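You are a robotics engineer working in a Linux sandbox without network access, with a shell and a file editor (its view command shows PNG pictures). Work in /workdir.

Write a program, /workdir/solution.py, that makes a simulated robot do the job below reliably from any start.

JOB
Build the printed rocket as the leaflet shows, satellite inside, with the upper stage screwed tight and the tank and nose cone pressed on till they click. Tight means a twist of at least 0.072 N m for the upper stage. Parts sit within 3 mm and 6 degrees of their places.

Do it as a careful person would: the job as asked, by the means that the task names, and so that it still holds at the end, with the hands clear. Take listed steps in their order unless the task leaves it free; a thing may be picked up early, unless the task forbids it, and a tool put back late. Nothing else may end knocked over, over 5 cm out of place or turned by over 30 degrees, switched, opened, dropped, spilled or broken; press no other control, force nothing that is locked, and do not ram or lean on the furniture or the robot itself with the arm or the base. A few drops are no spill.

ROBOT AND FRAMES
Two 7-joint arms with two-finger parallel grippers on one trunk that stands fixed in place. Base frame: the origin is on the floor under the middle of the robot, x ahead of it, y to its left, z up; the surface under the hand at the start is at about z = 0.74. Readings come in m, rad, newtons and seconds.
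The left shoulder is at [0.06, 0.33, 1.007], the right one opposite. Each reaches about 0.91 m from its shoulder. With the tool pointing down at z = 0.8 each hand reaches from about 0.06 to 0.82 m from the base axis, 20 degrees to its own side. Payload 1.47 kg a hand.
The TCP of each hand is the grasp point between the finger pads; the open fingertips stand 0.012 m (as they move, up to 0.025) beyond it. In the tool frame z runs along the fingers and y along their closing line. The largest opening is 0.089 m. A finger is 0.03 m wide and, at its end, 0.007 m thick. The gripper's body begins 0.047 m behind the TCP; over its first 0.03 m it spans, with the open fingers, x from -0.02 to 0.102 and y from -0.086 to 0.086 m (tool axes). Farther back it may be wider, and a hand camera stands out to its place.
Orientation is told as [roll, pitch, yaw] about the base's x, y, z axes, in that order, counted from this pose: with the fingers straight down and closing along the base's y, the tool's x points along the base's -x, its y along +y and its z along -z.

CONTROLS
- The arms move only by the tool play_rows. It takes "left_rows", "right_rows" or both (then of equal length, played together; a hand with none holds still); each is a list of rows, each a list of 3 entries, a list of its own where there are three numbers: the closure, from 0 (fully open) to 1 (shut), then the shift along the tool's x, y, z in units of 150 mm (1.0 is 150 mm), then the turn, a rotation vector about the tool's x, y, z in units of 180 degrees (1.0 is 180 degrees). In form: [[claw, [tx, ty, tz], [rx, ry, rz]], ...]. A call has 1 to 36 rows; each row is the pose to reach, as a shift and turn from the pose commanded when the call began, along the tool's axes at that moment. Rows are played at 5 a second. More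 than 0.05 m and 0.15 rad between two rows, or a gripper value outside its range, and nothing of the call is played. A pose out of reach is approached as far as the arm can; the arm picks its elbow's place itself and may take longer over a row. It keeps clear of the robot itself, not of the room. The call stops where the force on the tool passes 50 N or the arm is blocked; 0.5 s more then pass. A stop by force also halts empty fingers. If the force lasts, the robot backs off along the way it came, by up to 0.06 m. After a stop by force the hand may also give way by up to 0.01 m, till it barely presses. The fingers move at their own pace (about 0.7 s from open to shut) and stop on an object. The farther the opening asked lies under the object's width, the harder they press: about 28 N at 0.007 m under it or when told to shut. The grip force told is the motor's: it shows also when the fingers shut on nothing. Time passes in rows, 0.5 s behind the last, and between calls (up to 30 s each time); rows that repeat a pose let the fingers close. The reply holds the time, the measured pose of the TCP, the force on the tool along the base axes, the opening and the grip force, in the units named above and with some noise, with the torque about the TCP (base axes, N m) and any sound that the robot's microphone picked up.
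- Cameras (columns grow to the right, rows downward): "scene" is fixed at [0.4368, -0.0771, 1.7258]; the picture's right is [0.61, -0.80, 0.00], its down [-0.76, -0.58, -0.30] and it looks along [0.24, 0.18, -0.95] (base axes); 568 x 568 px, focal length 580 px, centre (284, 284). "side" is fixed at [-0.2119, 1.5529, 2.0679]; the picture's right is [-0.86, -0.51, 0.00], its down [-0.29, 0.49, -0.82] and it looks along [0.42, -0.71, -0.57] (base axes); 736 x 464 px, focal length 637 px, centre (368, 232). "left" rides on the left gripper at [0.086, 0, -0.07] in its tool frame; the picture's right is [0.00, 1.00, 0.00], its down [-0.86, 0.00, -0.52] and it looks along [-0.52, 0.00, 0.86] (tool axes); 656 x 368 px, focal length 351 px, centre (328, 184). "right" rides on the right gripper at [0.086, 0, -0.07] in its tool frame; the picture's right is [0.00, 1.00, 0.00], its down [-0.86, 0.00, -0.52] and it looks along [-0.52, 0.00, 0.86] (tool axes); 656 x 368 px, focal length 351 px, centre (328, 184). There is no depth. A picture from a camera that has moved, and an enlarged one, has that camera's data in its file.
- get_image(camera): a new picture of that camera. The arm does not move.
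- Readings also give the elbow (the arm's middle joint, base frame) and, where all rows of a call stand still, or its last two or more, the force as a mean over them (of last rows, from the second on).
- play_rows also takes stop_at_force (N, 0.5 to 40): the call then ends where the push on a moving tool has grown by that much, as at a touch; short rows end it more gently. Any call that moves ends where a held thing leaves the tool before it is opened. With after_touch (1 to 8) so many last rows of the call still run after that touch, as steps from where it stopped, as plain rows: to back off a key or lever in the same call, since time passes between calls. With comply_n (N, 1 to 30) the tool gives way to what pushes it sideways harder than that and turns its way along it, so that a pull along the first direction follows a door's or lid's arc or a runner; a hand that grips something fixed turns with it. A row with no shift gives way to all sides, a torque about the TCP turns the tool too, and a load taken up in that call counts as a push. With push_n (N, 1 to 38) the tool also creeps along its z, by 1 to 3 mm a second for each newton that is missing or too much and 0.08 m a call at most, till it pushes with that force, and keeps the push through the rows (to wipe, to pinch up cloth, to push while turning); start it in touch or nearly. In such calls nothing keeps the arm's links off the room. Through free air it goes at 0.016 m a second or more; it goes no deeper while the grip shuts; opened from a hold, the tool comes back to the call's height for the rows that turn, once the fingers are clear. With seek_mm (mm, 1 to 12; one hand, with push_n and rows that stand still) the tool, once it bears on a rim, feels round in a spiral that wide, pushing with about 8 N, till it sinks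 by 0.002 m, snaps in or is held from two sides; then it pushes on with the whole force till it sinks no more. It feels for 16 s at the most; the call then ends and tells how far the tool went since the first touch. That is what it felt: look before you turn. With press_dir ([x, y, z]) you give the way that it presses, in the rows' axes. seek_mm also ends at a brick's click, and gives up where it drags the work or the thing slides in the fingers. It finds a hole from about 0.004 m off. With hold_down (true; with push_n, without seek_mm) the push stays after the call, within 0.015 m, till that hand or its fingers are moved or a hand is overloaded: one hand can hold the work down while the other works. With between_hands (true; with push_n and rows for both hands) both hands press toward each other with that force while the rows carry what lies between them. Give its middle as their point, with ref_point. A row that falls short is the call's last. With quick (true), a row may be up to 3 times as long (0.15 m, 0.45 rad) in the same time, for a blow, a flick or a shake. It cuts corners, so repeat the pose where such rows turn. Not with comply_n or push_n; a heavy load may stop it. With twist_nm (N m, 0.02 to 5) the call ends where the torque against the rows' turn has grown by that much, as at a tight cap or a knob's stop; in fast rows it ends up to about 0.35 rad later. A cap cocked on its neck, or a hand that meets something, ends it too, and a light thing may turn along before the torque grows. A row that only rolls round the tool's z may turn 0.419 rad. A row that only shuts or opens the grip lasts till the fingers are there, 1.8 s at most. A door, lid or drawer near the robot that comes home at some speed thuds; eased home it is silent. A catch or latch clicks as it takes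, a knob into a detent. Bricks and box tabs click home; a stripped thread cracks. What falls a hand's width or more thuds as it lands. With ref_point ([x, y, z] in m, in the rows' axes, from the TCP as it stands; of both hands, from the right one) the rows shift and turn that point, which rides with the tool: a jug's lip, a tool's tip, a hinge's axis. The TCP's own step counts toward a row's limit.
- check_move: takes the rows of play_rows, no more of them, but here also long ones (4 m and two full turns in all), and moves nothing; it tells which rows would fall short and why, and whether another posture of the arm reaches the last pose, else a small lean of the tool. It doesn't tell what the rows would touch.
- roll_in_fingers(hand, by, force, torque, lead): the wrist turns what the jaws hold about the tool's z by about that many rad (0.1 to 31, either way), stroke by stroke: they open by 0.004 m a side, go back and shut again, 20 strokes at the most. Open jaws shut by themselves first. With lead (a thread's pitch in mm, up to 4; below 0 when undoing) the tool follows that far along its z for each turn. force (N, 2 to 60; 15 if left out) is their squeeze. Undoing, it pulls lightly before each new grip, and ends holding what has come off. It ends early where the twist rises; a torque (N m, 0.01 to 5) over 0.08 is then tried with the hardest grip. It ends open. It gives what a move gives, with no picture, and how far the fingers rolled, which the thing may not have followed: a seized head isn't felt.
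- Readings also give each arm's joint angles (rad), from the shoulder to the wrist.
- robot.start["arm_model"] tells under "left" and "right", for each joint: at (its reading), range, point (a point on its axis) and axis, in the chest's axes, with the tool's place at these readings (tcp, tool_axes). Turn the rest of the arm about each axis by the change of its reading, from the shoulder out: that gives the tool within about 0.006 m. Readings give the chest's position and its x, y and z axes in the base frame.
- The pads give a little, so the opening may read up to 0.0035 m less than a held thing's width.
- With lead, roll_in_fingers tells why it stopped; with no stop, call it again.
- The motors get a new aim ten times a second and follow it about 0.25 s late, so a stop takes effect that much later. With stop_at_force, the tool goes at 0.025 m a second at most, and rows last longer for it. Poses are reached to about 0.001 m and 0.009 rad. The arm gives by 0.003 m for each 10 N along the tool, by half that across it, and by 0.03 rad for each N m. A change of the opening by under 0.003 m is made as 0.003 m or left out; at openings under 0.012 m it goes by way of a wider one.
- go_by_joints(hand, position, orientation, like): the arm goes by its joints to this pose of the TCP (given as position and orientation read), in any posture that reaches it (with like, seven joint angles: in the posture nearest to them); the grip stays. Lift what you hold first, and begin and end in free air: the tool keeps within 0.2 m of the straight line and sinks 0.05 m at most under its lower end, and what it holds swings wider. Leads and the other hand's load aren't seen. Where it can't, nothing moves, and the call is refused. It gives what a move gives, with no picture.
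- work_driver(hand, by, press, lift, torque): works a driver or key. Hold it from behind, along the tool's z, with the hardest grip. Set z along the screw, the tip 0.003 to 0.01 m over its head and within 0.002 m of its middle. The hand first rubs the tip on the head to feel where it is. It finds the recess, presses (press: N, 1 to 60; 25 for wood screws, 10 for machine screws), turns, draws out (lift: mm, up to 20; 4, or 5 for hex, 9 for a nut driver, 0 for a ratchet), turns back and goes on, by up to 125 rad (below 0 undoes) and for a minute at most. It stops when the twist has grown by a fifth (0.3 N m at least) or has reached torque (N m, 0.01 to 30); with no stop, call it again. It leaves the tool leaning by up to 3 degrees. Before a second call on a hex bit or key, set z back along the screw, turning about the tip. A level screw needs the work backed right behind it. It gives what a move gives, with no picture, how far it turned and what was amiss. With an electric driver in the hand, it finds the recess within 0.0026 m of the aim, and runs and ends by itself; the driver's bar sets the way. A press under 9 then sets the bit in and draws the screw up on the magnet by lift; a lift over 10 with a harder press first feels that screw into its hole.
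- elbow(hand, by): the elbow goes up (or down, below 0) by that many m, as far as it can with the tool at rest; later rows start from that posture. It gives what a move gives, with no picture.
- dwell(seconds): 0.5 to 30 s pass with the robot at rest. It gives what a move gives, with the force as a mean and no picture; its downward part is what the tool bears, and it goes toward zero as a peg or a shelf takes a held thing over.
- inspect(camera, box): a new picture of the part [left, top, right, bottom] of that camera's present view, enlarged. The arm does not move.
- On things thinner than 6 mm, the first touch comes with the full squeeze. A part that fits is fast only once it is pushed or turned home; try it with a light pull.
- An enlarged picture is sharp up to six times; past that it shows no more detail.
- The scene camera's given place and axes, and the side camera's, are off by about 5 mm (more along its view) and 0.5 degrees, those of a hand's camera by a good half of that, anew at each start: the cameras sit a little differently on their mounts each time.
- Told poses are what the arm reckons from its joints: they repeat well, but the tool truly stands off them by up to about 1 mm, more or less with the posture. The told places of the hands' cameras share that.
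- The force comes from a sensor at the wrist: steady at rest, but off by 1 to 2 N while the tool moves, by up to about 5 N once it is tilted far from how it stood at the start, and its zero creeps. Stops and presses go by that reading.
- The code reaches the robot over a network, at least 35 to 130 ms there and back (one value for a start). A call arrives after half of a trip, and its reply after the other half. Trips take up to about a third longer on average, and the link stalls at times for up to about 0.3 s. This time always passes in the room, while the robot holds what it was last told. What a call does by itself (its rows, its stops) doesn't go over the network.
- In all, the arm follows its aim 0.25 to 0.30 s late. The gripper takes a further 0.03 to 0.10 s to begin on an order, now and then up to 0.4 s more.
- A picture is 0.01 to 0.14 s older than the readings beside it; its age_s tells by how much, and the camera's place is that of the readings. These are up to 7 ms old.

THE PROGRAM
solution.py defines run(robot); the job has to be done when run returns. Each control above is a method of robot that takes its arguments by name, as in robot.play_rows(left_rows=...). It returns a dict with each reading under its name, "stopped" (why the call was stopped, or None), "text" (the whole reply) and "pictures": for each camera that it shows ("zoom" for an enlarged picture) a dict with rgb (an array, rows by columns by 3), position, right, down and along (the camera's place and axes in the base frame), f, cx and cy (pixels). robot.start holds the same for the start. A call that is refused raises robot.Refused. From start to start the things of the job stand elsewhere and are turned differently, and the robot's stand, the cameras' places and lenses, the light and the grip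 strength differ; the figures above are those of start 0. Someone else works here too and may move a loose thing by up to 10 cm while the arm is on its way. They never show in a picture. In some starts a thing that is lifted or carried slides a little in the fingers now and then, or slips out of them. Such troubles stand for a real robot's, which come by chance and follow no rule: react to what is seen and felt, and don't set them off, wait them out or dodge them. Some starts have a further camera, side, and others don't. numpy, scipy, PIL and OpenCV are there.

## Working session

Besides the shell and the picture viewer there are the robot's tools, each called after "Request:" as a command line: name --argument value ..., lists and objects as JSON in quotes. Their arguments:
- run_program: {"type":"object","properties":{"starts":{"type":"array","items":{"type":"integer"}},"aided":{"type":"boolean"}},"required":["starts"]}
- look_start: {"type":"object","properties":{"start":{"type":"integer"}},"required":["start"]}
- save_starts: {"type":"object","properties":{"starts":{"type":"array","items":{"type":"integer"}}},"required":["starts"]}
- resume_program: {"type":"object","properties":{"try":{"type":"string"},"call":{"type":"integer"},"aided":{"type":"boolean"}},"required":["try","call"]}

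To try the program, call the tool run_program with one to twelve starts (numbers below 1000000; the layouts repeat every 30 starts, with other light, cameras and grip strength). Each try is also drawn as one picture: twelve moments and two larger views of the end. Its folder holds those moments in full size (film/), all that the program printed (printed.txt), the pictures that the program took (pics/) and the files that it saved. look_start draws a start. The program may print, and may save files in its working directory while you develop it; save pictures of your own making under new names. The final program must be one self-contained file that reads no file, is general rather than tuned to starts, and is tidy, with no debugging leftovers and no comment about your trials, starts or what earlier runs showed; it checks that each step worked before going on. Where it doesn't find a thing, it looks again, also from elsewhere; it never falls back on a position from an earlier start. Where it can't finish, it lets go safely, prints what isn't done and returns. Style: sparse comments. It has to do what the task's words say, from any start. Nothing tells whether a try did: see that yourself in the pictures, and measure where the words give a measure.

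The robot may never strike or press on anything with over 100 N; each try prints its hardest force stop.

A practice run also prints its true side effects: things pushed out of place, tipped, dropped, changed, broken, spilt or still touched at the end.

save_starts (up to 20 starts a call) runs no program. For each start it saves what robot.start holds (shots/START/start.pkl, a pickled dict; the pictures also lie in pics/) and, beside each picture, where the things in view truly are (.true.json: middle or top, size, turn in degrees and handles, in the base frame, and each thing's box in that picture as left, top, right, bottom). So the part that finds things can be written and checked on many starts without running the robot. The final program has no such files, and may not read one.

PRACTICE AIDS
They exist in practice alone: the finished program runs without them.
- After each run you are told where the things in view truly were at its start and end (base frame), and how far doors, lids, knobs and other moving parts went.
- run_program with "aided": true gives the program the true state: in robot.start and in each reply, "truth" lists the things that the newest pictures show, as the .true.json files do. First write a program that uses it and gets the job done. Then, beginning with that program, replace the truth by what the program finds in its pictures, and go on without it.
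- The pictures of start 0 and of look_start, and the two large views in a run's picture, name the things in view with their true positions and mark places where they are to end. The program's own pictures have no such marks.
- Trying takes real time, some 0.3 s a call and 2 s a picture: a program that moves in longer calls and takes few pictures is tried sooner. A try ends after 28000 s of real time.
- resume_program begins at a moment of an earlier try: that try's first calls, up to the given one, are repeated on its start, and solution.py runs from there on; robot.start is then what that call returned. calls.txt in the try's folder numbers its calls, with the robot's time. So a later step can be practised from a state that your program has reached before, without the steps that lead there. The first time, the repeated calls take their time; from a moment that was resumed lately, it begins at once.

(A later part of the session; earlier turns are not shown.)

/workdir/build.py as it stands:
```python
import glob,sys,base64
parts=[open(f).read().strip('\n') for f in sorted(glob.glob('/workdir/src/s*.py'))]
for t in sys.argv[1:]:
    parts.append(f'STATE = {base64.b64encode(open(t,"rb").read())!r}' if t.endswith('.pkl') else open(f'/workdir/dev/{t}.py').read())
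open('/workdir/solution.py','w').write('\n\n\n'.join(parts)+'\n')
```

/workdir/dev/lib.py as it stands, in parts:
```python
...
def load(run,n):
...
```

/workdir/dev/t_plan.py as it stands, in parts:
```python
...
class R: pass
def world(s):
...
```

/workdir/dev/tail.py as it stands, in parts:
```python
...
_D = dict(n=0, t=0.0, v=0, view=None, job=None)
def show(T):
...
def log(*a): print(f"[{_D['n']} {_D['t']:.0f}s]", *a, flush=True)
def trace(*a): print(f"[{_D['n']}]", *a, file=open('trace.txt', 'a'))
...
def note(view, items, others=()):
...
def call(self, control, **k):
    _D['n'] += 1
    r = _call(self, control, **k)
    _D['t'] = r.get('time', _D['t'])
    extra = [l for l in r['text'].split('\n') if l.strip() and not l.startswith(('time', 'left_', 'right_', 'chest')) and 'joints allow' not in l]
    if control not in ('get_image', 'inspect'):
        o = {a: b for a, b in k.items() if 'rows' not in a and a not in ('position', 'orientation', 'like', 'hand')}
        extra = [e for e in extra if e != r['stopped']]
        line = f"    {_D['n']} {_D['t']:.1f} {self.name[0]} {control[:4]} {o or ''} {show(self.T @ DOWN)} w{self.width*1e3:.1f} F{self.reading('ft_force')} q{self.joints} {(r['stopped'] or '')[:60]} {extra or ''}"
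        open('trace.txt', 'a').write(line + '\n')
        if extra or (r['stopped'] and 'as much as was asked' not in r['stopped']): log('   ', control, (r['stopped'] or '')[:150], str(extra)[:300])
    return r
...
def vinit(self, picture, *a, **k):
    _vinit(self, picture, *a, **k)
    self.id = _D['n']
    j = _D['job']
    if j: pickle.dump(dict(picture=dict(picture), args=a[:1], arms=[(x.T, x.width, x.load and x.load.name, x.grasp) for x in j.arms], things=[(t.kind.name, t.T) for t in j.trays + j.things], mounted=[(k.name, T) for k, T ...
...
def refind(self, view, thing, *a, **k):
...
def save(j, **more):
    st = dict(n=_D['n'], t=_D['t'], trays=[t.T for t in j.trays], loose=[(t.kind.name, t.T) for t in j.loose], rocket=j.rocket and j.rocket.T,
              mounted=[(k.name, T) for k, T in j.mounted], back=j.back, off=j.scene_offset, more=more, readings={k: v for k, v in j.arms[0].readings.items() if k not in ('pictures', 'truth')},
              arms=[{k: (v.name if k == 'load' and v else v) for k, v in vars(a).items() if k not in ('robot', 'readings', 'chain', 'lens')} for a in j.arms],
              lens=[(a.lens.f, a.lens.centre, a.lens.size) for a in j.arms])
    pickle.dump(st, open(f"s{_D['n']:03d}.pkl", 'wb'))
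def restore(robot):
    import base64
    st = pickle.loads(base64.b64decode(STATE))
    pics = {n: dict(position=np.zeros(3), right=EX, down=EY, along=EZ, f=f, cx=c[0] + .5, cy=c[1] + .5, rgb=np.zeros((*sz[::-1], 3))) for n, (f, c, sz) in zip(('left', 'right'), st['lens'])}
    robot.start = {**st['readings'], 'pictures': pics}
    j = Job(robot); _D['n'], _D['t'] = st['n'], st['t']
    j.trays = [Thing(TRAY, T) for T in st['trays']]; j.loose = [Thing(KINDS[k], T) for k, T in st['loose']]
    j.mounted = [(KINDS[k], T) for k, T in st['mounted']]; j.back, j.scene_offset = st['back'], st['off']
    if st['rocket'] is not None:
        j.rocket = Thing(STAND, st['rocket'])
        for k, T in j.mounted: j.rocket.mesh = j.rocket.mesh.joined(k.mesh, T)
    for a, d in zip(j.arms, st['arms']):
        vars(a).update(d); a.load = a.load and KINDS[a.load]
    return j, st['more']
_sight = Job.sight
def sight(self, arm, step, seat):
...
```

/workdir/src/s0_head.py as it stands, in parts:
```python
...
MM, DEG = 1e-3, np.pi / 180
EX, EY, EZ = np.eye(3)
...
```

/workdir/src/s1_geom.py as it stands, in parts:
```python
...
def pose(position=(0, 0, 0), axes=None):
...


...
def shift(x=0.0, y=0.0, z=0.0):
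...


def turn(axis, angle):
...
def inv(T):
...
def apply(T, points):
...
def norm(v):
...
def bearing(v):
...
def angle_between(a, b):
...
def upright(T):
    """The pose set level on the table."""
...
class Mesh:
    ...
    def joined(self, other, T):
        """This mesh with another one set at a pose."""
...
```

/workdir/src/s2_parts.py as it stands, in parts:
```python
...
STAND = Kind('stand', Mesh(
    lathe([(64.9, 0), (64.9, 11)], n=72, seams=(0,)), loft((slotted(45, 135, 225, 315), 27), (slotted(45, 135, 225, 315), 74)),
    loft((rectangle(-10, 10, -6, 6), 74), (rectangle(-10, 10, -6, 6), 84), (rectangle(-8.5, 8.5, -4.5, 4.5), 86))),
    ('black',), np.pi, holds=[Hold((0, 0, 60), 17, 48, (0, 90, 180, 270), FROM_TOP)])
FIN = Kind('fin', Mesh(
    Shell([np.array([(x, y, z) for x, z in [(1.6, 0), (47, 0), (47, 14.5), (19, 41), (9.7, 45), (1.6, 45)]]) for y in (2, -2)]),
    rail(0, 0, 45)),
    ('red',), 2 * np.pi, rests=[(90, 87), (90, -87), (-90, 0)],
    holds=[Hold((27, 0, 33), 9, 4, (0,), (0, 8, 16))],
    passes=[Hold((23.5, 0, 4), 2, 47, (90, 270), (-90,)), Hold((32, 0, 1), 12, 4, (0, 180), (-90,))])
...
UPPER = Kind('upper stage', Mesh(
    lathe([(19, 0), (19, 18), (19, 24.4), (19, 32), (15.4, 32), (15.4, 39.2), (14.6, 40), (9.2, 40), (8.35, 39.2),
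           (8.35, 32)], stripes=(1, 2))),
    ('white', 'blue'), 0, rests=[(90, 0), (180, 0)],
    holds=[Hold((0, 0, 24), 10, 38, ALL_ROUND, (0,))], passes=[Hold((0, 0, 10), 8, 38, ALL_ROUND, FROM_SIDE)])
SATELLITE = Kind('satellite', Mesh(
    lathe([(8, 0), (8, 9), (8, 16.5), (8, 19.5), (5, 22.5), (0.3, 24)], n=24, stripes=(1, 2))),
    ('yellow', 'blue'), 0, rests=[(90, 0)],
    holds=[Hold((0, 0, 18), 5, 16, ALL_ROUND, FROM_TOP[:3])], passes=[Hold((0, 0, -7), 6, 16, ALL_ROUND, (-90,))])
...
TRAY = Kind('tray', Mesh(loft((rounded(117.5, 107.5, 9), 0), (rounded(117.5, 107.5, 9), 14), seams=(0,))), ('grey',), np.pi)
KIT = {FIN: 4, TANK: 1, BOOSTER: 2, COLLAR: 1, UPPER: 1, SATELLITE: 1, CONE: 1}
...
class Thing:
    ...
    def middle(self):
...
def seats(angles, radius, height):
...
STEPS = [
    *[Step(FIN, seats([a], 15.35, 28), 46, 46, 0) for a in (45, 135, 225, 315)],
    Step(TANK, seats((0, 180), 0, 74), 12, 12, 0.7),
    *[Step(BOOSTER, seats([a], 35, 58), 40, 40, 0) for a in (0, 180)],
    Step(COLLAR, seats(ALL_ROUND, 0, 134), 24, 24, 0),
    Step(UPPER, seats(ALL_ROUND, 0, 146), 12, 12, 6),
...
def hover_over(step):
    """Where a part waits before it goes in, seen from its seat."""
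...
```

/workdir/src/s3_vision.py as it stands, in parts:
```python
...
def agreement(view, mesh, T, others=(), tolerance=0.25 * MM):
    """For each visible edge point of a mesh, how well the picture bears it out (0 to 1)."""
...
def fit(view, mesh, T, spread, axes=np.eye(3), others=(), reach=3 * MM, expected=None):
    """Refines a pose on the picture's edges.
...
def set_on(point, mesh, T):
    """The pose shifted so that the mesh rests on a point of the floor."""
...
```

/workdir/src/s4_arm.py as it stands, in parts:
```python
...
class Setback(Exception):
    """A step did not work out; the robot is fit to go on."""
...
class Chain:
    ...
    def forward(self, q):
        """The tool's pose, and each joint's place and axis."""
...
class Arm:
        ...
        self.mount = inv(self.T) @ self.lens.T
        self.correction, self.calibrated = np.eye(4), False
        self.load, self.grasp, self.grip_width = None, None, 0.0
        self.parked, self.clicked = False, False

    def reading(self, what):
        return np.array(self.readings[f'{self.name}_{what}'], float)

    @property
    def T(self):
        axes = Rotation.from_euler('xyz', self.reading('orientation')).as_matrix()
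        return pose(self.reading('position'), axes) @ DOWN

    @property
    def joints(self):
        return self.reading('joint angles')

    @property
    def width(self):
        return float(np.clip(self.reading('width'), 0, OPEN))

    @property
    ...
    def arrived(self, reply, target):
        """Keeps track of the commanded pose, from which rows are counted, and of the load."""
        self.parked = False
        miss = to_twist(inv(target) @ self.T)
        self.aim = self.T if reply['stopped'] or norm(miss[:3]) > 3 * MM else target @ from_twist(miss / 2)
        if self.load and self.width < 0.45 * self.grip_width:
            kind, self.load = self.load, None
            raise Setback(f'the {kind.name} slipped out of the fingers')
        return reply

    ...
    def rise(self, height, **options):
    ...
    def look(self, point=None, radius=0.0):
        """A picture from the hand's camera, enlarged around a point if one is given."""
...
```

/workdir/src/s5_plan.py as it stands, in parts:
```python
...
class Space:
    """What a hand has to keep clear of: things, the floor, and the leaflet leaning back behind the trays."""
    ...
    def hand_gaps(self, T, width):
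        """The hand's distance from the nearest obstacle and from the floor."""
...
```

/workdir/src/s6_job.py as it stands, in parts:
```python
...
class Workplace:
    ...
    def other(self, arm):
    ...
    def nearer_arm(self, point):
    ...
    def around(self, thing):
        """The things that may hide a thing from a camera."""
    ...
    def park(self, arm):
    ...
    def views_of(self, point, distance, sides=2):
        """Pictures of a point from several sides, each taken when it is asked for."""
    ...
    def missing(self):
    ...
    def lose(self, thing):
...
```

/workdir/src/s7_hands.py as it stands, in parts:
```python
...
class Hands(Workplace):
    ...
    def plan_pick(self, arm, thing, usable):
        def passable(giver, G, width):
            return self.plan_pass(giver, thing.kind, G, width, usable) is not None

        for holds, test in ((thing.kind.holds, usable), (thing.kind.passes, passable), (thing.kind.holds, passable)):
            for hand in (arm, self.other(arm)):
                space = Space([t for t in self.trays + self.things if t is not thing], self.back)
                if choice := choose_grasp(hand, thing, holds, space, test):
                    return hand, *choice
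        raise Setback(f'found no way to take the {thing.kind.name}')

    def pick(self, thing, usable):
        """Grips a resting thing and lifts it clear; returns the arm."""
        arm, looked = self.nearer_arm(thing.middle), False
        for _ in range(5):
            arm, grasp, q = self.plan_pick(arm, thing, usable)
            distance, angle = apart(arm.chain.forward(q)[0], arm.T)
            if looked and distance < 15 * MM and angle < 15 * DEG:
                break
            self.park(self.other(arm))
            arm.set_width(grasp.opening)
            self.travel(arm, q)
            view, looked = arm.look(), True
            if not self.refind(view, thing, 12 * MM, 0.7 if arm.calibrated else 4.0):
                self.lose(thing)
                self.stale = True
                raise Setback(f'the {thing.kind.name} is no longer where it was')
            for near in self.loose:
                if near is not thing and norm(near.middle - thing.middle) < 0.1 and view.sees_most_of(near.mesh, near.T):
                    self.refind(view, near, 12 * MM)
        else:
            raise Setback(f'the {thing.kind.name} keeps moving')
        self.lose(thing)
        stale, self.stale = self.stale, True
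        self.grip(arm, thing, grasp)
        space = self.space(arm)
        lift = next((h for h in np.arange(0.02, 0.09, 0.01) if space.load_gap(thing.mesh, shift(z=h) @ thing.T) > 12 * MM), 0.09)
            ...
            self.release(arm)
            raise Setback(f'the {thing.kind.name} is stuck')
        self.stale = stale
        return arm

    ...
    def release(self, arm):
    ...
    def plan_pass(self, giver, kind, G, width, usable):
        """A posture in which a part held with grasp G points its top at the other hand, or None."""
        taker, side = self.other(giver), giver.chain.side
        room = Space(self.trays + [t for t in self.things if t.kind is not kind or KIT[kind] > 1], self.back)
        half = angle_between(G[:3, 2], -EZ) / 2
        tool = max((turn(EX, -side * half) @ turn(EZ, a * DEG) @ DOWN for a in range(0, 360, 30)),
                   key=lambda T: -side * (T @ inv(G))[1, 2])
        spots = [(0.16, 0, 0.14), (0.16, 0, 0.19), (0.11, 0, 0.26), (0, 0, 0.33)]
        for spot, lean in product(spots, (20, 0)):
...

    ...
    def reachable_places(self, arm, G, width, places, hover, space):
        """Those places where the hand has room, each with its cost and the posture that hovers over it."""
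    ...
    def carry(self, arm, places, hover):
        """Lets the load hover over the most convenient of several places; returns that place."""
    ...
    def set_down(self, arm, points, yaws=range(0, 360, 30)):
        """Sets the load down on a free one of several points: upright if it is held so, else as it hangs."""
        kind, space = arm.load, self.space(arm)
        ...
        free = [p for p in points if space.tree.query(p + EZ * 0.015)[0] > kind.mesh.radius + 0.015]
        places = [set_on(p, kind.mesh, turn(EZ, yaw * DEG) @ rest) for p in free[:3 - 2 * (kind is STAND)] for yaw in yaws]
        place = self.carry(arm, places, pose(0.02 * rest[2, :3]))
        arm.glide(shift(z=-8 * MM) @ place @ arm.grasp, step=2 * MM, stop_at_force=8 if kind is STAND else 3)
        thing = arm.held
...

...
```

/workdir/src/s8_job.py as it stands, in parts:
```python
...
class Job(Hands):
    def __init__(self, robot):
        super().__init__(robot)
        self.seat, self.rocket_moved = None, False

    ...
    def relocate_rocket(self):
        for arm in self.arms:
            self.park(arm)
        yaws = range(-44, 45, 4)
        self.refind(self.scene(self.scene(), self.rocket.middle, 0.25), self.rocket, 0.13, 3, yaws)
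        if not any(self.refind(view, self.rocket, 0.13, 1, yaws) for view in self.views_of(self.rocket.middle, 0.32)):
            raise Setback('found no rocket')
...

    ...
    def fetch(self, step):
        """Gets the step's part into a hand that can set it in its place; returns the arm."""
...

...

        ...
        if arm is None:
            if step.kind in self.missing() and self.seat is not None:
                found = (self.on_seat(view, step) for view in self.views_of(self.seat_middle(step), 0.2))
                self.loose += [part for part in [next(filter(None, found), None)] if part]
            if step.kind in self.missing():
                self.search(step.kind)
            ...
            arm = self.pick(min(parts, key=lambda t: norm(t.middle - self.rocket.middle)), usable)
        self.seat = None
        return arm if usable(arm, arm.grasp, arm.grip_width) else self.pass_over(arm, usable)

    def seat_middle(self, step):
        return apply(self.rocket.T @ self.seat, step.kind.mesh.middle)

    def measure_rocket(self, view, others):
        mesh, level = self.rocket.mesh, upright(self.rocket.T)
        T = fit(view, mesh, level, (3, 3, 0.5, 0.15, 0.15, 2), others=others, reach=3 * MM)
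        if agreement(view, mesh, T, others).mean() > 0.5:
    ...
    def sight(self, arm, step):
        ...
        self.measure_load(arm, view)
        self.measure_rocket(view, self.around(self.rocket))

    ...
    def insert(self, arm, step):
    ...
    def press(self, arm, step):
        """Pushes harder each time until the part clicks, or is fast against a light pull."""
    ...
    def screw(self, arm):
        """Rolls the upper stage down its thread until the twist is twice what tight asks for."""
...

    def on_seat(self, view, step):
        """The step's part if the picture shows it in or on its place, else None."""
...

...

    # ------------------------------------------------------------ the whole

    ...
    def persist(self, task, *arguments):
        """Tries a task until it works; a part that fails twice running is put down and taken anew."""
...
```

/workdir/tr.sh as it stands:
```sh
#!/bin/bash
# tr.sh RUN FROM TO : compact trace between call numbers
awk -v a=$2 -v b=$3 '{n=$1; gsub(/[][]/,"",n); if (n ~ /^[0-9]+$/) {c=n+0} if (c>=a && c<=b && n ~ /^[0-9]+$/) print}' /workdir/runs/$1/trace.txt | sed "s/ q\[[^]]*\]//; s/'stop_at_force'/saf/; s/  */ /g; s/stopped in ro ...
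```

```bash
cd /workdir; python3 - <<'EOF'
def sub(f,a,b,c=1):
    s=open(f).read(); assert a in s,(f,a); open(f,'w').write(s.replace(a,b))
f='src/s7_hands.py'
sub(f,'''        for holds, test in ((thing.kind.holds, usable), (thing.kind.passes, passable), (thing.kind.holds, passable)):
            for hand in (arm, self.other(arm)):
                space = Space([t for t in self.trays + self.things if t is not thing], self.back)
''','''        space = Space([t for t in self.trays + self.things if t is not thing], self.back)
        for holds, test in ((thing.kind.holds, usable), (thing.kind.passes, passable)):
            for hand in (arm, self.other(arm)):
''')
sub(f,'''            if looked and distance < 15 * MM''','''            if looked and distance < 11 * MM''')
sub(f,'''self.refind(view, thing, 12 * MM, 0.7 if arm.calibrated else 4.0):
                self.lose(thing)
                self.stale = True
''','''self.refind(view, thing, 30 * MM, 0.7 if arm.calibrated else 4.0):
                self.lose(thing)
''')
sub(f,'''        stale, self.stale = self.stale, True
''','')
sub(f,'''        self.stale = stale
''','')
sub(f,"room = Space(self.trays + [t for t in self.things if t.kind is not kind or KIT[kind] > 1], self.back)","room = Space(self.trays + self.things, self.back)")
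sub(f,"key=lambda T: -side * (T @ inv(G))[1, 2])","key=lambda T: 0.02 * T[0, 0] - side * (T @ inv(G))[1, 2])")
sub(f,'''        places = [set_on(p, kind.mesh, turn(EZ, yaw * DEG) @ rest) for p in free[:3 - 2 * (kind is STAND)] for yaw in yaws]
        place = self.carry(arm, places, pose(0.02 * rest[2, :3]))
''','''        places = [set_on(p, kind.mesh, turn(EZ, yaw * DEG) @ rest) for p in free[:1] for yaw in yaws]
        places = [shift(z=max(0, -space.hand_gaps(T @ arm.grasp, arm.grip_width)[1])) @ T for T in places]
        place = self.carry(arm, places, pose(0.02 * rest[2, :3]))
''')
sub(f,"Sets the load down on a free one of several points","Sets the load down on the first free one of several points")
f='src/s4_arm.py'
sub(f,"        if self.load and self.width < 0.45 * self.grip_width:\n","        if self.load and not self.holding:\n")
sub(f,'''    @property
    def held(self):''','''    @property
    def holding(self):
        return self.load is not None and self.width > 0.45 * self.grip_width

    @property
    def held(self):''')
f='src/s8_job.py'
s=open(f).read()
a=s.index('    def on_seat(self'); b=s.index('    # ------------------------------------------------------------ the whole')
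s=s[:a]+'''    def see_on_seat(self, view, part, step):
        """Brings a part's pose up to date if a picture shows it in its place, or stuck on the way there."""
        self.measure_rocket(view)
        place, others, seen = self.rocket.T @ self.seat, self.around(part), []
        for height, spread in product(range(0, step.entry + 3, 4), ((0.4, 0.4, 2, 1, 1, 1), (2, 2, 3, 10, 10, 3))):
            T = fit(view, part.mesh, shift(z=height * MM) @ place, spread, others=others)
            seen.append((agreement(view, part.mesh, T, others).mean() - 0.05 * bool(seen), T))
            if seen[0][0] > 0.65:
                break
        quality, T = max(seen, key=lambda pair: pair[0])
        if quality > 0.45:
            part.T, part.quality = T, quality
        return quality > 0.45

    def in_place(self, step, arm=None):
        """Looks whether the part sits in its place, from other sides too if it does not seem to."""
        part = Thing(step.kind, self.rocket.T @ self.seat)
        self.loose.append(part)
        try:
            for view in chain([arm.look(part.middle, 0.06)] if arm else [], self.views_of(part.middle, 0.2)):
                if self.see_on_seat(view, part, step) and (self.fastened or not step.rest):
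                    error = inv(self.rocket.T @ self.seat) @ part.T
                    if norm(apply(error, part.mesh.middle) - part.mesh.middle) < 2.5 * MM and error[2, 2] > np.cos(5 * DEG):
                        part.quality = 0
                        return True
            return False
        finally:
            if not part.quality:
                self.lose(part)

    def mount(self, step):
        if self.rocket_moved:
            self.relocate_rocket()
        if not (self.seat is not None and step.kind in self.missing() and self.in_place(step)):
            arm = self.fetch(step)
            self.seat, self.fastened, arm.clicked = None, False, False
            place = self.carry(arm, [self.rocket.T @ seat for seat in step.seats], hover_over(step))
            self.seat = inv(self.rocket.T) @ place
            self.insert(arm, step)
            if step.rest:
                self.screw(arm) if step.kind is UPPER else self.press(arm, step)
                self.fastened = True
            self.release(arm)
            if not self.in_place(step, arm):
                raise Setback(f'the {step.kind.name} does not sit in its place')
        self.mounted.append((step.kind, self.seat))
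        self.rocket.mesh, self.seat = self.rocket.mesh.joined(step.kind.mesh, self.seat), None

'''+s[b:]
open(f,'w').write(s)
sub(f,"self.seat, self.rocket_moved = None, False","self.seat, self.fastened, self.rocket_moved = None, False, False")
sub(f,'''            if step.kind in self.missing() and self.seat is not None:
                found = (self.on_seat(view, step) for view in self.views_of(self.seat_middle(step), 0.2))
                self.loose += [part for part in [next(filter(None, found), None)] if part]
''','')
sub(f,'''        self.seat = None
        return arm if usable''','''        return arm if usable''')
sub(f,'''    def seat_middle(self, step):
        return apply(self.rocket.T @ self.seat, step.kind.mesh.middle)

    def measure_rocket(self, view, others):
        mesh, level = self.rocket.mesh, upright(self.rocket.T)
        T = fit(view, mesh, level, (3''','''    def measure_rocket(self, view):
        mesh, others = self.rocket.mesh, self.around(self.rocket)
        T = fit(view, mesh, upright(self.rocket.T), (3''')
sub(f,"self.measure_rocket(view, self.around(self.rocket))","self.measure_rocket(view)")
sub(f,'''        for arm in self.arms:
            self.park(arm)
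        yaws =''','''        for arm in self.arms:
            if not arm.parked:
                arm.rise(0.1)
                self.park(arm)
        yaws =''')
sub(f,'''        for arm in self.arms:
            if not arm.parked and self''','''        for arm in self.arms:
            arm.load = arm.load if arm.holding else None
            if not arm.parked and self''')

f='dev/tail.py'
s=open(f).read()
s=s[:s.index('_sight = Job.sight')]+'''_mr = Job.measure_rocket
def measure_rocket(self, view):
    T = self.rocket.T
    try: _mr(self, view)
    finally:
        o = self.around(self.rocket)
        trace('rocket', f'{agreement(view, self.rocket.mesh, self.rocket.T, o).mean():.2f}', 'moved', show(inv(T) @ self.rocket.T))
        note(view, [(self.rocket.mesh, self.rocket.T)], o + [(self.rocket.mesh, self.rocket.T)])
Job.measure_rocket = measure_rocket
_sos = Job.see_on_seat
def see_on_seat(self, view, part, step):
    r = _sos(self, view, part, step)
    e = inv(self.rocket.T @ self.seat) @ part.T
    log('seat', part.kind.name, r, f'{part.quality:.2f}', (apply(e, part.mesh.middle) - part.mesh.middle) * 1e3, f'{angle_between(e[:3,2],EZ)/DEG:.1f}')
    note(view, [(part.mesh, part.T)], self.around(part) + [(self.rocket.mesh, self.rocket.T), (part.mesh, part.T)]); return r
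Job.see_on_seat = see_on_seat
_fd = Job.feel_down
def feel_down(self, arm, step, force):
    trace('before', show(inv(self.rocket.T @ self.seat) @ arm.held.T))
    r = _fd(self, arm, step, force)
    trace('felt', r, show(inv(self.rocket.T @ self.seat) @ arm.held.T), 'F', arm.reading('ft_force'))
    _D.setdefault('h', []).append(round(self.height(arm), 1)); return r
Job.feel_down = feel_down
_mount = Job.mount
def mount(self, step):
    save(self); _D['h'] = []
    _mount(self, step)
    log('MOUNTED', step.kind.name, *_D['h'])
Job.mount = mount
_po = Job.pass_over
def pass_over(self, giver, usable):
    save(self); r = _po(self, giver, usable); log('passed', r.load.name, show(r.grasp)); return r
Job.pass_over = pass_over
_grip = Job.grip
def grip(self, arm, thing, grasp):
    trace('grip', thing.kind.name, show(thing.T), 'G', show(grasp.G), f'{grasp.opening*1e3:.0f}')
    if self.other(arm).load and _D['view']: note(_D['view'], [(thing.mesh, thing.T)])
    _grip(self, arm, thing, grasp)
Job.grip = grip
_sinit = Setback.__init__
def sinit(self, *a): _sinit(self, *a); log('!!', str(a[0])[:200])
Setback.__init__ = sinit
'''
s=s.replace("    self.id = _D['n']\n","    self.id = _D['n']; _D['view'] = self\n")
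s=s.replace("more=more,","more=more, extra={k: getattr(j, k) for k in ('site', 'stale', 'seat', 'fastened', 'rocket_moved')},")
s=s.replace("    return j, st['more']","    vars(j).update(st.get('extra', {}))\n    return j, st['more']")
s=s.replace("if extra or (r['stopped'] and 'as much as was asked' not in r['stopped']): log(","if (extra and not any('first touch' in e for e in extra)) or (r['stopped'] and 'as much as was asked' not in r['stopped'] and 'sank and bears' not in r['stopped']): log(")
s=s.replace("{(r['stopped'] or '')[:60]}","{(r['stopped'] or '')[:90]}")
open(f,'w').write(s)
EOF
cat > dev/xr.py <<'EOF'
def run(robot):
    job, m = restore(robot)
    all(job.persist(job.mount, step) for step in STEPS[len(job.mounted):])
    job.persist(job.leave)
    left = [step.kind.name for step in STEPS[len(job.mounted):]]
    print(f'Not done: {", ".join(left)}.' if left else 'The rocket is built.')
EOF
cat > dev/t_plan2.py <<'EOF'
"""offline: plan every pick (and pass) on the true layouts"""
from t_plan import *
for s in map(int,sys.argv[1:]):
    d=pickle.load(open(f'shots/{s}/start.pkl','rb')); r=R(); r.start=d
    j=Job(r); W=world(s)
    j.trays=[t for t in W if t.kind is TRAY]; j.loose=[t for t in W if t.kind in KIT]
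    fins=[t.middle[0] for t in W if t.kind is FIN] or [t.middle[0]+.024 for t in W if t.kind is SATELLITE]
    front=min(fins)-.058; j.back=front+.235; j.site[0]=np.clip(front-.115,.39,.47)
    j.rocket=Thing(STAND,pose(j.site)@turn(EZ,bearing(j.site-j.arms[0].chain.shoulder)-np.pi/2))
    for a in j.arms: a.parked=True
    row=[]; t0=time.time()
    for step in STEPS:
        places, space = [j.rocket.T @ seat for seat in step.seats], Space([j.rocket], 9)
        def usable(arm, G, width):
            return G[2, 2] < -0.7 and any(j.reachable_places(arm, G, width, places, hover_over(step), space))
        parts=[t for t in j.loose if t.kind is step.kind]
        if parts:
            th=min(parts,key=lambda t: norm(t.middle-j.rocket.middle)); t1=time.time()
            try:
                arm,g,q=j.plan_pick(j.nearer_arm(th.middle),th,usable)
                T=th.T@g.G
                row.append(f'{step.kind.name[:3]}{"L" if th.tilt>.5 else ""}{arm.name[0]}:{angle_between(T[:3,2],-EZ)/DEG:.0f}')
                if th.tilt>.5:
                    qq=j.plan_pass(arm,th.kind,g.G,g.hold.width*MM,usable); row[-1]+=f'@{np.round(arm.chain.forward(qq)[0][:3,3]-j.site,2)}{time.time()-t1:.0f}s'
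            except Setback as e: row.append(f'{step.kind.name}:NONE')
            j.lose(th)
        j.rocket.mesh=j.rocket.mesh.joined(step.kind.mesh,step.seats[0])
    print(s,*row,round(time.time()-t0,1))
EOF
cd dev; python3 t_plan2.py 0 1 2 12 23 26
```

```text
0 finl:0 finl:16 finl:0 finl:16 tanr:0 bool:0 bool:0 colr:0 uppr:0 satr:0 nosLr:9@[ 0.16 -0.    0.14]4s 8.7
1 finl:0 finl:0 finl:16 finl:16 tanLr:2@[ 0.16 -0.    0.14]3s bool:0 bool:0 colr:0 uppr:0 satr:0 nosLr:3@[ 0.16 -0.    0.14]3s 9.2
2 finl:0 finl:16 finl:0 finl:16 tanr:0 bool:0 bool:0 colr:0 uppr:0 satr:0 nosLr:2@[ 0.16 -0.    0.14]3s 9.0
12 finl:0 finl:0 finl:16 finl:16 tanLr:9@[ 0.16 -0.    0.14]3s bool:0 bool:0 colr:0 uppr:0 satr:0 nosLr:3@[ 0.16 -0.    0.14]2s 7.9
23 finl:0 finl:16 finl:0 finl:16 tanLr:2@[ 0.16 -0.    0.14]2s bool:16 bool:16 colr:0 uppr:0 satr:0 nosLr:3@[ 0.16 -0.    0.14]2s 6.9
26 finl:0 finl:16 finl:0 finl:16 tanLr:2@[ 0.16 -0.    0.14]2s bool:0 bool:0 colr:0 uppr:0 satr:0 nosLr:2@[ 0.16 -0.    0.14]2s 6.9
```

```bash
cd /workdir
python3 build.py tail
```

```text
(no output)
```

Request:
run_program --starts '[1]'

```text
start 1: the program ran to its end; ended at 873 s after 396 calls; force stops 0; side effects: none; picture: runs/021_start1/film.png
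truly, at the start (base frame, m): rocket stand middle [0.655, -0.097, 0.783], turned -131.0 degrees; rocket fin middle [0.563, 0.167, 0.766], turned -90.0 degrees; rocket fin middle [0.647, 0.167, 0.766], turned -90.0 degrees; rocket fin middle [0.563, 0.077, 0.766], turned -90.0 degrees; rocket fin middle [0.647, 0.077, 0.766], turned -90.0 degrees; rocket booster middle [0.7, 0.17, 0.785], turned 0.0 degrees; rocket booster middle [0.7, 0.08, 0.785], turned 0.0 degrees; rocket collar middle [0.691, -0.363, 0.75], turned -90.0 degrees; model satellite middle [0.541, -0.315, 0.756], turned -90.0 degrees; fuel tank middle [0.672, -0.291, 0.768], turned 19.0 degrees; upper stage middle [0.586, -0.319, 0.764], turned 1.0 degrees; nose cone middle [0.634, -0.389, 0.762], turned 6.0 degrees; fin tray middle [0.625, 0.125, 0.748], turned -90.0 degrees; rocket section tray middle [0.625, -0.315, 0.747], turned -90.0 degrees
truly, at the end (base frame, m): rocket stand middle [0.384, 0.0, 0.783], turned -143.0 degrees; rocket fin middle [0.346, 0.005, 0.79], turned 172.0 degrees; rocket fin middle [0.423, -0.005, 0.79], turned -8.0 degrees; rocket fin middle [0.39, 0.038, 0.79], turned 82.0 degrees; rocket fin middle [0.379, -0.038, 0.79], turned -98.0 degrees; rocket booster middle [0.361, -0.018, 0.839], turned -144.0 degrees; rocket booster middle [0.409, 0.018, 0.839], turned 36.0 degrees; rocket collar middle [0.385, 0.0, 0.88], turned 40.0 degrees; model satellite middle [0.385, 0.0, 0.93], turned -89.0 degrees; fuel tank middle [0.384, 0.0, 0.856], turned -144.0 degrees; upper stage middle [0.384, 0.0, 0.906], turned 14.0 degrees; nose cone middle [0.384, 0.0, 0.948], turned 167.0 degrees
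70 [-3.09  0.93 10.74] 4.3
[97 217s] seat fin True 0.83 [-0.19  0.47 -1.13] 1.3
[97 217s] MOUNTED fin 46.7 1.8
[114 250s] seat fin True 0.65 [-3.36 -0.25 12.79] 3.9
[117 259s] seat fin True 0.84 [ 0.22 -0.42  1.99] 0.5
[117 259s] MOUNTED fin 0.3
[120 267s] refind failed nose cone
[123 272s] refind failed nose cone
[139 309s] passed tank [-0.   0.3 52.9][-179.8    0.   -90. ]
[147 325s]     play_rows stopped in row 13 (left hand): the force on the tool changed by as much as was asked; the commanded pose now lies on the row's line, as far along as t ['heard: snap']
[150 327s] seat tank True 0.77 [-0.01  0.18  0.26] 0.1
[150 327s] MOUNTED tank 1.4
[165 355s] seat booster True 0.76 [-0.01 -0.1   0.76] 0.2
[165 355s] MOUNTED booster 0.2
[180 386s] seat booster True 0.76 [0.07 0.15 0.07] 0.4
[180 386s] MOUNTED booster 0.1
[185 396s] refind failed nose cone
[189 404s]     play_rows stopped in row 4 (right hand): the held thing left the tool; the commanded pose is now the measured one []
[189 404s] !! the collar slipped out of the fingers
Setback: the collar slipped out of the fingers.
[191 406s] detect 1.3s tra0.92 tra0.89
[192 406s] detect 1.8s
[193 406s] detect 1.6s nos0.77 sat0.80 upp0.71 col0.77
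[210 444s] seat collar True 0.83 [ 0.23 -0.05 -0.75] 0.4
[210 444s] MOUNTED collar 0.0
[213 449s] refind failed nose cone
[226 530s]     roll_in_fingers the twist at the wrist rose to the torque asked for ['fingers rolled: 12.462', 'strokes: 7', 'stopped: the twist at the wrist rose to the torque asked for']
[228 532s] seat upper stage True 0.79 [-0.23 -0.1  -0.18] 0.3
[228 532s] MOUNTED upper stage 5.8
[256 590s] !! the satellite does not go in
Setback: the satellite does not go in.
[275 629s] !! the satellite does not go in
Setback: the satellite does not go in.
[306 686s] !! the satellite does not go in
Setback: the satellite does not go in.
[325 727s] !! the satellite does not go in
Setback: the satellite does not go in.
[344 767s] !! the satellite does not go in
Setback: the satellite does not go in.
[365 806s] seat satellite True 0.75 [-0.51 -1.03 -1.77] 1.1
[365 806s] MOUNTED satellite 5.6 -1.9
[383 844s] passed nose cone [ 0.   0.3 35.5][-179.8    0.   -99.9]
[392 864s]     play_rows stopped in row 14 (left hand): the force on the tool changed by as much as was asked; the commanded pose now lies on the row's line, as far along as t ['heard: snap']
[395 866s] seat nose cone True 0.88 [ 0.23  0.58 -1.62] 0.2
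[395 866s] MOUNTED nose cone 0.6
The rocket is built.
```

```bash
cd /workdir; head -40 runs/021_start1/printed.txt | cut -c1-200; ./tr.sh 021_start1 183 256 170
```

```text
[3 10s] detect 1.4s tra0.89 tra0.78
[3 10s] detect 0.5s sta0.82
[4 10s] detect 4.8s tan0.92 nos0.77 sat0.80 upp0.72 col0.80
[5 10s] detect 5.8s fin0.78 fin0.77 fin0.75 fin0.74 boo0.72 boo0.77
[24 57s] mount [-1.47  0.93  4.98] [-0.02 -0.34 -0.18] [387.6   1.7 739.9][-0.   0.1 45. ] [387.9   1.6 740. ][-0.2 -0.  45.1] [387.7   1.6 740.1][-0.  -0.1 44.9]
[31 72s] mount [ 0.3   1.47 -2.95] [-0.15 -0.13 -0.09] [388.2   3.1 740.2][-0.1 -0.1 45.1] [388.1   3.2 739.6][ 0.   0.  45.1] [388.    3.1 740.2][ 0.   0.1 45.2]
[47 102s] seat fin True 0.60 [0.04 0.29 0.39] 0.4
[47 102s] MOUNTED fin 0.4
[76 160s] seat fin True 0.65 [0.   0.23 0.33] 0.3
[76 160s] MOUNTED fin 43.6 2.7 27.3 20.5 0.9
[94 209s] seat fin True 0.70 [-3.09  0.93 10.74] 4.3
[97 217s] seat fin True 0.83 [-0.19  0.47 -1.13] 1.3
[97 217s] MOUNTED fin 46.7 1.8
[114 250s] seat fin True 0.65 [-3.36 -0.25 12.79] 3.9
[117 259s] seat fin True 0.84 [ 0.22 -0.42  1.99] 0.5
[117 259s] MOUNTED fin 0.3
[120 267s] refind failed nose cone
[123 272s] refind failed nose cone
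[139 309s] passed tank [-0.   0.3 52.9][-179.8    0.   -90. ]
[147 325s]     play_rows stopped in row 13 (left hand): the force on the tool changed by as much as was asked; the commanded pose now lies on the row's line, as far along as t ['heard: snap']
[150 327s] seat tank True 0.77 [-0.01  0.18  0.26] 0.1
[150 327s] MOUNTED tank 1.4
[165 355s] seat booster True 0.76 [-0.01 -0.1   0.76] 0.2
[165 355s] MOUNTED booster 0.2
[180 386s] seat booster True 0.76 [0.07 0.15 0.07] 0.4
[180 386s] MOUNTED booster 0.1
[185 396s] refind failed nose cone
[189 404s]     play_rows stopped in row 4 (right hand): the held thing left the tool; the commanded pose is now the measured one []
[189 404s] !! the collar slipped out of the fingers
Setback: the collar slipped out of the fingers.
[191 406s] detect 1.3s tra0.92 tra0.89
[192 406s] detect 1.8s
[193 406s] detect 1.6s nos0.77 sat0.80 upp0.71 col0.77
[210 444s] seat collar True 0.83 [ 0.23 -0.05 -0.75] 0.4
[210 444s] MOUNTED collar 0.0
[213 449s] refind failed nose cone
[226 530s]     roll_in_fingers the twist at the wrist rose to the torque asked for ['fingers rolled: 12.462', 'strokes: 7', 'stopped: the twist at the wrist rose to the torque asked for']
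[228 532s] seat upper stage True 0.79 [-0.23 -0.1  -0.18] 0.3
[228 532s] MOUNTED upper stage 5.8
[256 590s] !! the satellite does not go in
 183 392.6 r play [ 331. -549.7 1020.2][ 0. -0.1 68.9] w54.0 F[0.3 0.1 0.1] 
 184 395.5 r go_b [ 691.1 -364.4 808.6][ 0.2 -0.1 54.4] w54.0 F[-0.1 -0.2 0. ] 
[185] refind collar 0.76 moved [-0.53 0.73 0.31] 3.0 [ 690.9 -363.1 743.3][ 0. 0. -8.6]
[185] refind nose cone False
[185] grip collar [ 690.9 -363.1 743.3][ 0. 0. -8.6] G [ 0. 0. 24.6][-180. 0. -120.] 54
 186 398.5 r play [ 691.3 -363.4 808.5][ 0.2 -0.1 51.4] w54.0 F[-0.1 -0.1 0.1] 
 187 400.9 r play {saf: 5} [ 690.5 -362.2 767.4][-0.1 0.3 51.4] w54.0 F[-0.2 0.1 0.1] 
 188 402.4 r play [ 691.7 -362.7 769.7][-0.4 0.1 51.4] w44.1 F[ 0.9 -0.2 2.4] 
 189 404.0 r play {saf: 8} [ 690.7 -362.8 787.4][-0.3 0.2 51.4] w0.0 F[ 0.1 0.1 -0.2] STOP 4 the held thing left the tool; the commanded pose is now the 
 190 406.2 r go_b [ 330. -549.8 1020.1][-0.1 -0.1 68.5] w0.0 F[ 0.1 0. -0.1] 
 194 413.8 r play [ 330.3 -550.2 1019.8][ 0.1 -0.1 68.9] w61.1 F[ 0.2 -0.3 -0.2] 
 195 416.7 r go_b [ 684.3 -349.6 805.1][ 0.5 -0.3 52. ] w61.1 F[-0.2 0.1 -0.2] 
[196] refind collar 0.75 moved [ 4.73 -15.69 2.64] 1.1 [ 689.3 -363.6 743.2][0. 0. 2.8]
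 197 419.8 r play [ 684.5 -348.6 805. ][ 0.5 -0.2 52. ] w54.0 F[ 0.2 -0.1 -0.1] 
 198 420.9 r play [ 689.4 -362.7 807.2][ 0.2 0.1 42.7] w54.0 F[ 0.3 -0.2 -0.2] 
[199] refind collar 0.75 moved [ 0.46 -0.18 -0.05] 0.7 [ 689.8 -363.8 743.2][ 0. -0. 2.1]
[199] grip collar [ 689.8 -363.8 743.2][ 0. -0. 2.1] G [ 0. 0. 24.6][-180. 0. -140.] 54
 200 424.5 r play {saf: 5} [ 689.7 -364. 768.1][-0.2 -0.2 42.3] w54.4 F[ 0. -0.2 0.1] 
 201 426.0 r play [ 689.6 -364.1 768.5][-0.1 -0.2 42.3] w45.6 F[ 0.1 -0.3 0.1] 
 202 427.4 r play {saf: 8} [ 689.3 -363.9 787.8][-0.1 -0.2 42.3] w45.1 F[-0.1 -0.2 -0.7] 
 203 429.9 r play [ 689.3 -363.1 907.6][-0.1 -0.2 42.3] w45.1 F[ 0.1 -0.1 -1. ] 
 204 432.4 r go_b [384.7 0.9 932.8][ -0.2 0. -177.1] w45.1 F[ 0.1 0. -0.2] 
[205] load collar 0.86 slid [-0.62 0.66 -0.1 ] [ 0.03 -0.27 0. ]
[205] rocket 0.70 moved [-1.5 -0.8 0.1][-0.1 0.1 0. ]
 206 435.0 r play {saf: 3} [386. 0.9 927.4][ -0.2 -0. -177.3] w45.1 F[0.1 0.1 0. ] 
[206] before [ 0. -0.6 28.2][-0.1 -0.2 -0.2]
 207 441.8 r play {saf: 3} [385.7 0.6 899.2][ -0.2 -0.1 -177.3] w45.1 F[ 0. -0.5 0.2] STOP 31 
[207] felt True [ 0.2 -0.2 0. ][-0. -0.3 -0.2] F [ 0. -0.5 0.2]
 208 442.8 r play [385.7 0.5 899.2][ -0.2 -0.1 -177.3] w58.0 F[ 0. -0.1 -0.1] 
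 209 443.8 r play [385.5 -0.1 948.2][ -0.2 -0.1 -177.3] w58.0 F[ 0. -0.3 -0.5] 
[210] rocket 0.71 moved [0.3 0.1 0.7][-0. 0. -0.1]
 211 446.9 r play [385.7 0.3 948.6][ -0.2 -0.1 -177.3] w52.1 F[ 0.1 -0.2 -0.3] 
 212 449.3 r go_b [ 581.2 -302.8 820.6][ -0.4 -0.1 177.2] w52.1 F[ 0. -0.2 -0.1] 
[213] refind upper stage 0.72 moved [ 4.64 -16.02 1.51] 2.6 [ 585.5 -319.4 744. ][-0.1 0.1 -5.2]
[213] refind nose cone False
[213] refind satellite 0.73 moved [ 2.81 -15.95 0.23] 5.8 [ 538.8 -315.5 742.9][-0.1 0.1 6.7]
 214 452.6 r play [ 580.8 -303.7 820.3][ -0.4 -0.1 177.2] w52.1 F[ 0.1 -0.3 0. ] 
 215 453.6 r play [ 585.2 -319. 822.4][ 0. -0.1 164.6] w52.1 F[ 0. 0.4 -0.1] 
[216] refind upper stage 0.71 moved [ 0.03 -0.43 -0.37] 0.3 [ 585.5 -319.8 743.7][ 0. 0.1 -5. ]
[216] refind nose cone 0.89 moved [ 5.99 -16.14 -0.87] 20.7 [ 612.7 -409. 771.3][ 42.3 110.4 6.1]
[216] refind satellite 0.74 moved [ 1.29 -0.12 0.69] 0.4 [ 540. -315.6 743.6][0. 0.1 6.3]
[216] grip upper stage [ 585.5 -319.8 743.7][ 0. 0.1 -5. ] G [ 0. 0. 38.1][180. 0. -10.] 52
 217 457.7 r play {saf: 5} [ 585.7 -321. 781.5][ 0.1 -0.2 165.1] w52.1 F[-0.1 -0.2 -0.3] 
 218 458.9 r play [ 585.6 -320.9 781.6][ 0.1 -0.2 165.1] w37.6 F[-0.3 0.3 0.1] 
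 219 460.3 r play {saf: 8} [ 585.9 -321. 801.2][ 0.1 -0.2 165.1] w37.6 F[-0.1 -0.1 -0.2] 
 220 462.2 r go_b [ 585.5 -320.4 961.1][ 0.1 -0.2 165.1] w37.6 F[ 0.1 0.1 -0.3] 
 221 463.9 r go_b [383.9 1. 961.1][ 0.2 -0.3 -167.3] w37.6 F[-0.2 0.3 -0.3] 
 222 465.0 r go_b [384.9 0.6 946.8][ 0.4 -0.1 -167.2] w37.6 F[ 0. 0.1 -0.3] 
[223] load upper stage 0.81 slid [-0.38 0.39 0.05] [-0.31 0.21 0. ]
[223] rocket 0.80 moved [-0.3 0.1 -1. ][0. 0.1 0.3]
 224 468.2 r play {saf: 3} [385.9 0.2 939.7][ -0.3 -0.4 -167.3] w37.6 F[ 0.4 -0.1 -0.3] 
[224] before [ 0.3 -0.4 16.1][ 0.2 -0. -0.3]
 225 470.9 r play {saf: 3} [385.3 0.5 929.4][ -0.2 -0.4 -167.2] w37.6 F[-0.8 1.1 -0.8] STOP 10 
[225] felt True [-0.2 0.1 5.8][ 0.1 0. -0.1] F [-0.8 1.1 -0.8]
 226 530.5 r roll {'by': 15.707963267948966, 'force': 15, 'torque': 0.144, 'lead': 3} [385.3 0.9 923.5][ -0.7 -0.3 -119.9] w55.6 F[-0.3 -0.1 -0.3] the twist at the wrist 
 227 531.5 r play [385.6 0.4 973.5][ -0.7 -0.2 -119.9] w55.6 F[ 0. 0. -0.4] 
[228] rocket 0.70 moved [-0.6 -0.5 0.8][-0.1 -0. -5.7]
 229 535.8 r play [385.6 0.5 973.6][ -0.7 -0.3 -119.9] w29.6 F[ 0. 0.1 -0.1] 
 230 538.2 r go_b [ 539.9 -314.3 881.3][ -0.2 0. -123.8] w29.6 F[ 0.1 -0.1 -0.2] 
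 231 540.0 r play [ 540.8 -315.9 821.9][ -0.2 0. -123.8] w29.6 F[-0.1 0. -0.1] 
[232] refind satellite 0.73 moved [-0.26 -1.4 -1.17] 6.1 [ 539.8 -317. 742.4][-0.1 -0. 12.4]
[232] grip satellite [ 539.8 -317. 742.4][-0.1 -0. 12.4] G [ 0. 0. 38.][180. 0. 40.] 30
 233 541.7 r play [ 539.4 -317.4 821.7][ 0. 0.1 -127.5] w29.6 F[ 0. 0.3 -0.5] 
 234 544.1 r play {saf: 5} [ 540.5 -317.3 781.4][ 0.3 -0.3 -127.5] w29.6 F[-0.1 -0.5 -0.2] 
 235 545.1 r play [ 540.5 -317.4 781.5][ 0.3 -0.3 -127.5] w16.0 F[ 0. -0.4 0.1] 
 236 546.5 r play {saf: 8} [ 540.3 -317.6 800.9][ 0.3 -0.3 -127.5] w16.0 F[ 0.2 -0.2 -0.5] 
 237 549.1 r go_b [ 540.4 -317.1 961.1][ 0.3 -0.3 -127.5] w16.0 F[ 0.1 0. -0.1] 
 238 550.7 r go_b [383.6 1.2 975.2][ 0.2 -0.6 -112.5] w16.0 F[ 0. 0.2 -0.3] 
[239] load satellite 0.73 slid [-0.71 0.3 0.08] [0. 0.96 0. ]
[239] rocket 0.75 moved [ 0.3 0.3 -0.1][ 0.1 -0.1 0.2]
 240 553.6 r play {saf: 3} [384.5 -0.2 969. ][ 0.4 -1. -112.6] w16.0 F[ 0.2 0.1 -0.3] 
[240] before [-0.1 -0.8 11.5][ 0.1 -0.2 -0.1]
 241 556.1 r play {saf: 3} [384.5 -0.5 962.4][ 0.4 -1. -112.6] w16.0 F[-0.4 -0.1 0.2] STOP 10 
[241] felt False [-0.3 -1. 4.9][ 0.1 -0.2 -0.1] F [-0.4 -0.1 0.2]
 242 561.7 r play {'push_n': 5, 'seek_mm': 3, 'press_dir': [np.float64(0.016999181178498725), np.float64(-0.006998931366093812), np.float64(0.9998310071201999)]} [383.9 -
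[242] before [-1.5 -2.3 -2.1][ 0.3 -0.4 -0.1]
 243 562.9 r play {saf: 6} [384. -2.2 955.3][ 0.4 -0.7 -112.6] w15.5 F[-1. -1.5 3.6] 
[243] felt False [-1.3 -2.2 -2.2][ 0.3 -0.4 -0.1] F [-1. -1.5 3.6]
 244 564.7 r play {saf: 9} [383.7 -2.4 973.4][ 0.5 -0.6 -112.6] w15.5 F[-0.2 0.2 -0.3] 
[245] load satellite 0.74 slid [ 0.03 -0.16 0.42] [ 0.29 -0.01 -0.01]
[245] rocket 0.74 moved [-0.1 0. -0.2][ 0. 0. -0.]
 246 567.4 r play {saf: 3} [383.8 1.2 969.3][ 0.6 -1.2 -112.6] w15.5 F[ 0.2 0.1 -0.2] 
[246] before [-0.1 0.8 11.5][ 0. 0. -0.1]
 247 569.9 r play {saf: 3} [384.1 1.3 963.5][ 0.6 -1.2 -112.6] w15.5 F[-0.1 -0.4 0.4] STOP 9 
[247] felt False [0.2 0.7 5.7][ 0. 0. -0.1] F [-0.1 -0.4 0.4]
 248 574.6 r play {'push_n': 5, 'seek_mm': 3, 'press_dir': [np.float64(0.02099845653403382), np.float64(-0.009997628451947686), np.float64(0.9997295195444238)]} [383.6 -2
[248] before [-1.6 -1.9 -2.2][ 0.1 -0.2 -0.2]
 249 575.8 r play {saf: 6} [383.8 -1.7 955.6][ 0.8 -0.8 -112.7] w15.5 F[-0.7 -1. 3.6] 
[249] felt False [-1.2 -1.7 -2.2][ 0.1 -0.4 -0.2] F [-0.7 -1. 3.6]
 250 577.6 r play {saf: 9} [383.8 -2. 973.9][ 0.8 -0.8 -112.7] w15.5 F[-0.1 0. -0.6] 
[251] load satellite 0.73 slid [-0.26 -0.47 0.02] [-0.43 0.4 0.01]
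[251] rocket 0.76 moved [-0.1 0. 0.2][-0. -0. -0.]
 252 580.8 r play {saf: 3} [384.8 1.1 969. ][ 0.3 -1.7 -112.2] w15.5 F[0.2 0. 0.1] 
[252] before [ 0. 0.3 11.1][-0.1 0. 0.3]
 253 583.2 r play {saf: 3} [385.1 1.4 963.7][ 0.3 -1.6 -112.2] w15.5 F[-0.1 0. 0.3] STOP 9 
[253] felt False [0.5 0.5 5.8][-0.1 -0. 0.3] F [-0.1 0. 0.3]
 254 587.4 r play {'push_n': 5, 'seek_mm': 3, 'press_dir': [np.float64(0.027996341476750387), np.float64(-0.004998019302908819), np.float64(0.9995955305357086)]} [384.2 -
[254] before [-1.4 -1.2 -2.5][ 0.2 -0.1 0.3]
 255 588.6 r play {saf: 6} [384.2 -1.2 955.5][ 0.1 -1.3 -112.2] w15.5 F[-0.9 -1.4 3.8] 
[255] felt False [-1.4 -1.2 -2.5][ 0.2 -0.1 0.3] F [-0.9 -1.4 3.8]
 256 590.4 r play {saf: 9} [384.5 -1.1 974.1][ 0.1 -1.4 -112.2] w15.5 F[ 0. -0.1 -0.4] 
```

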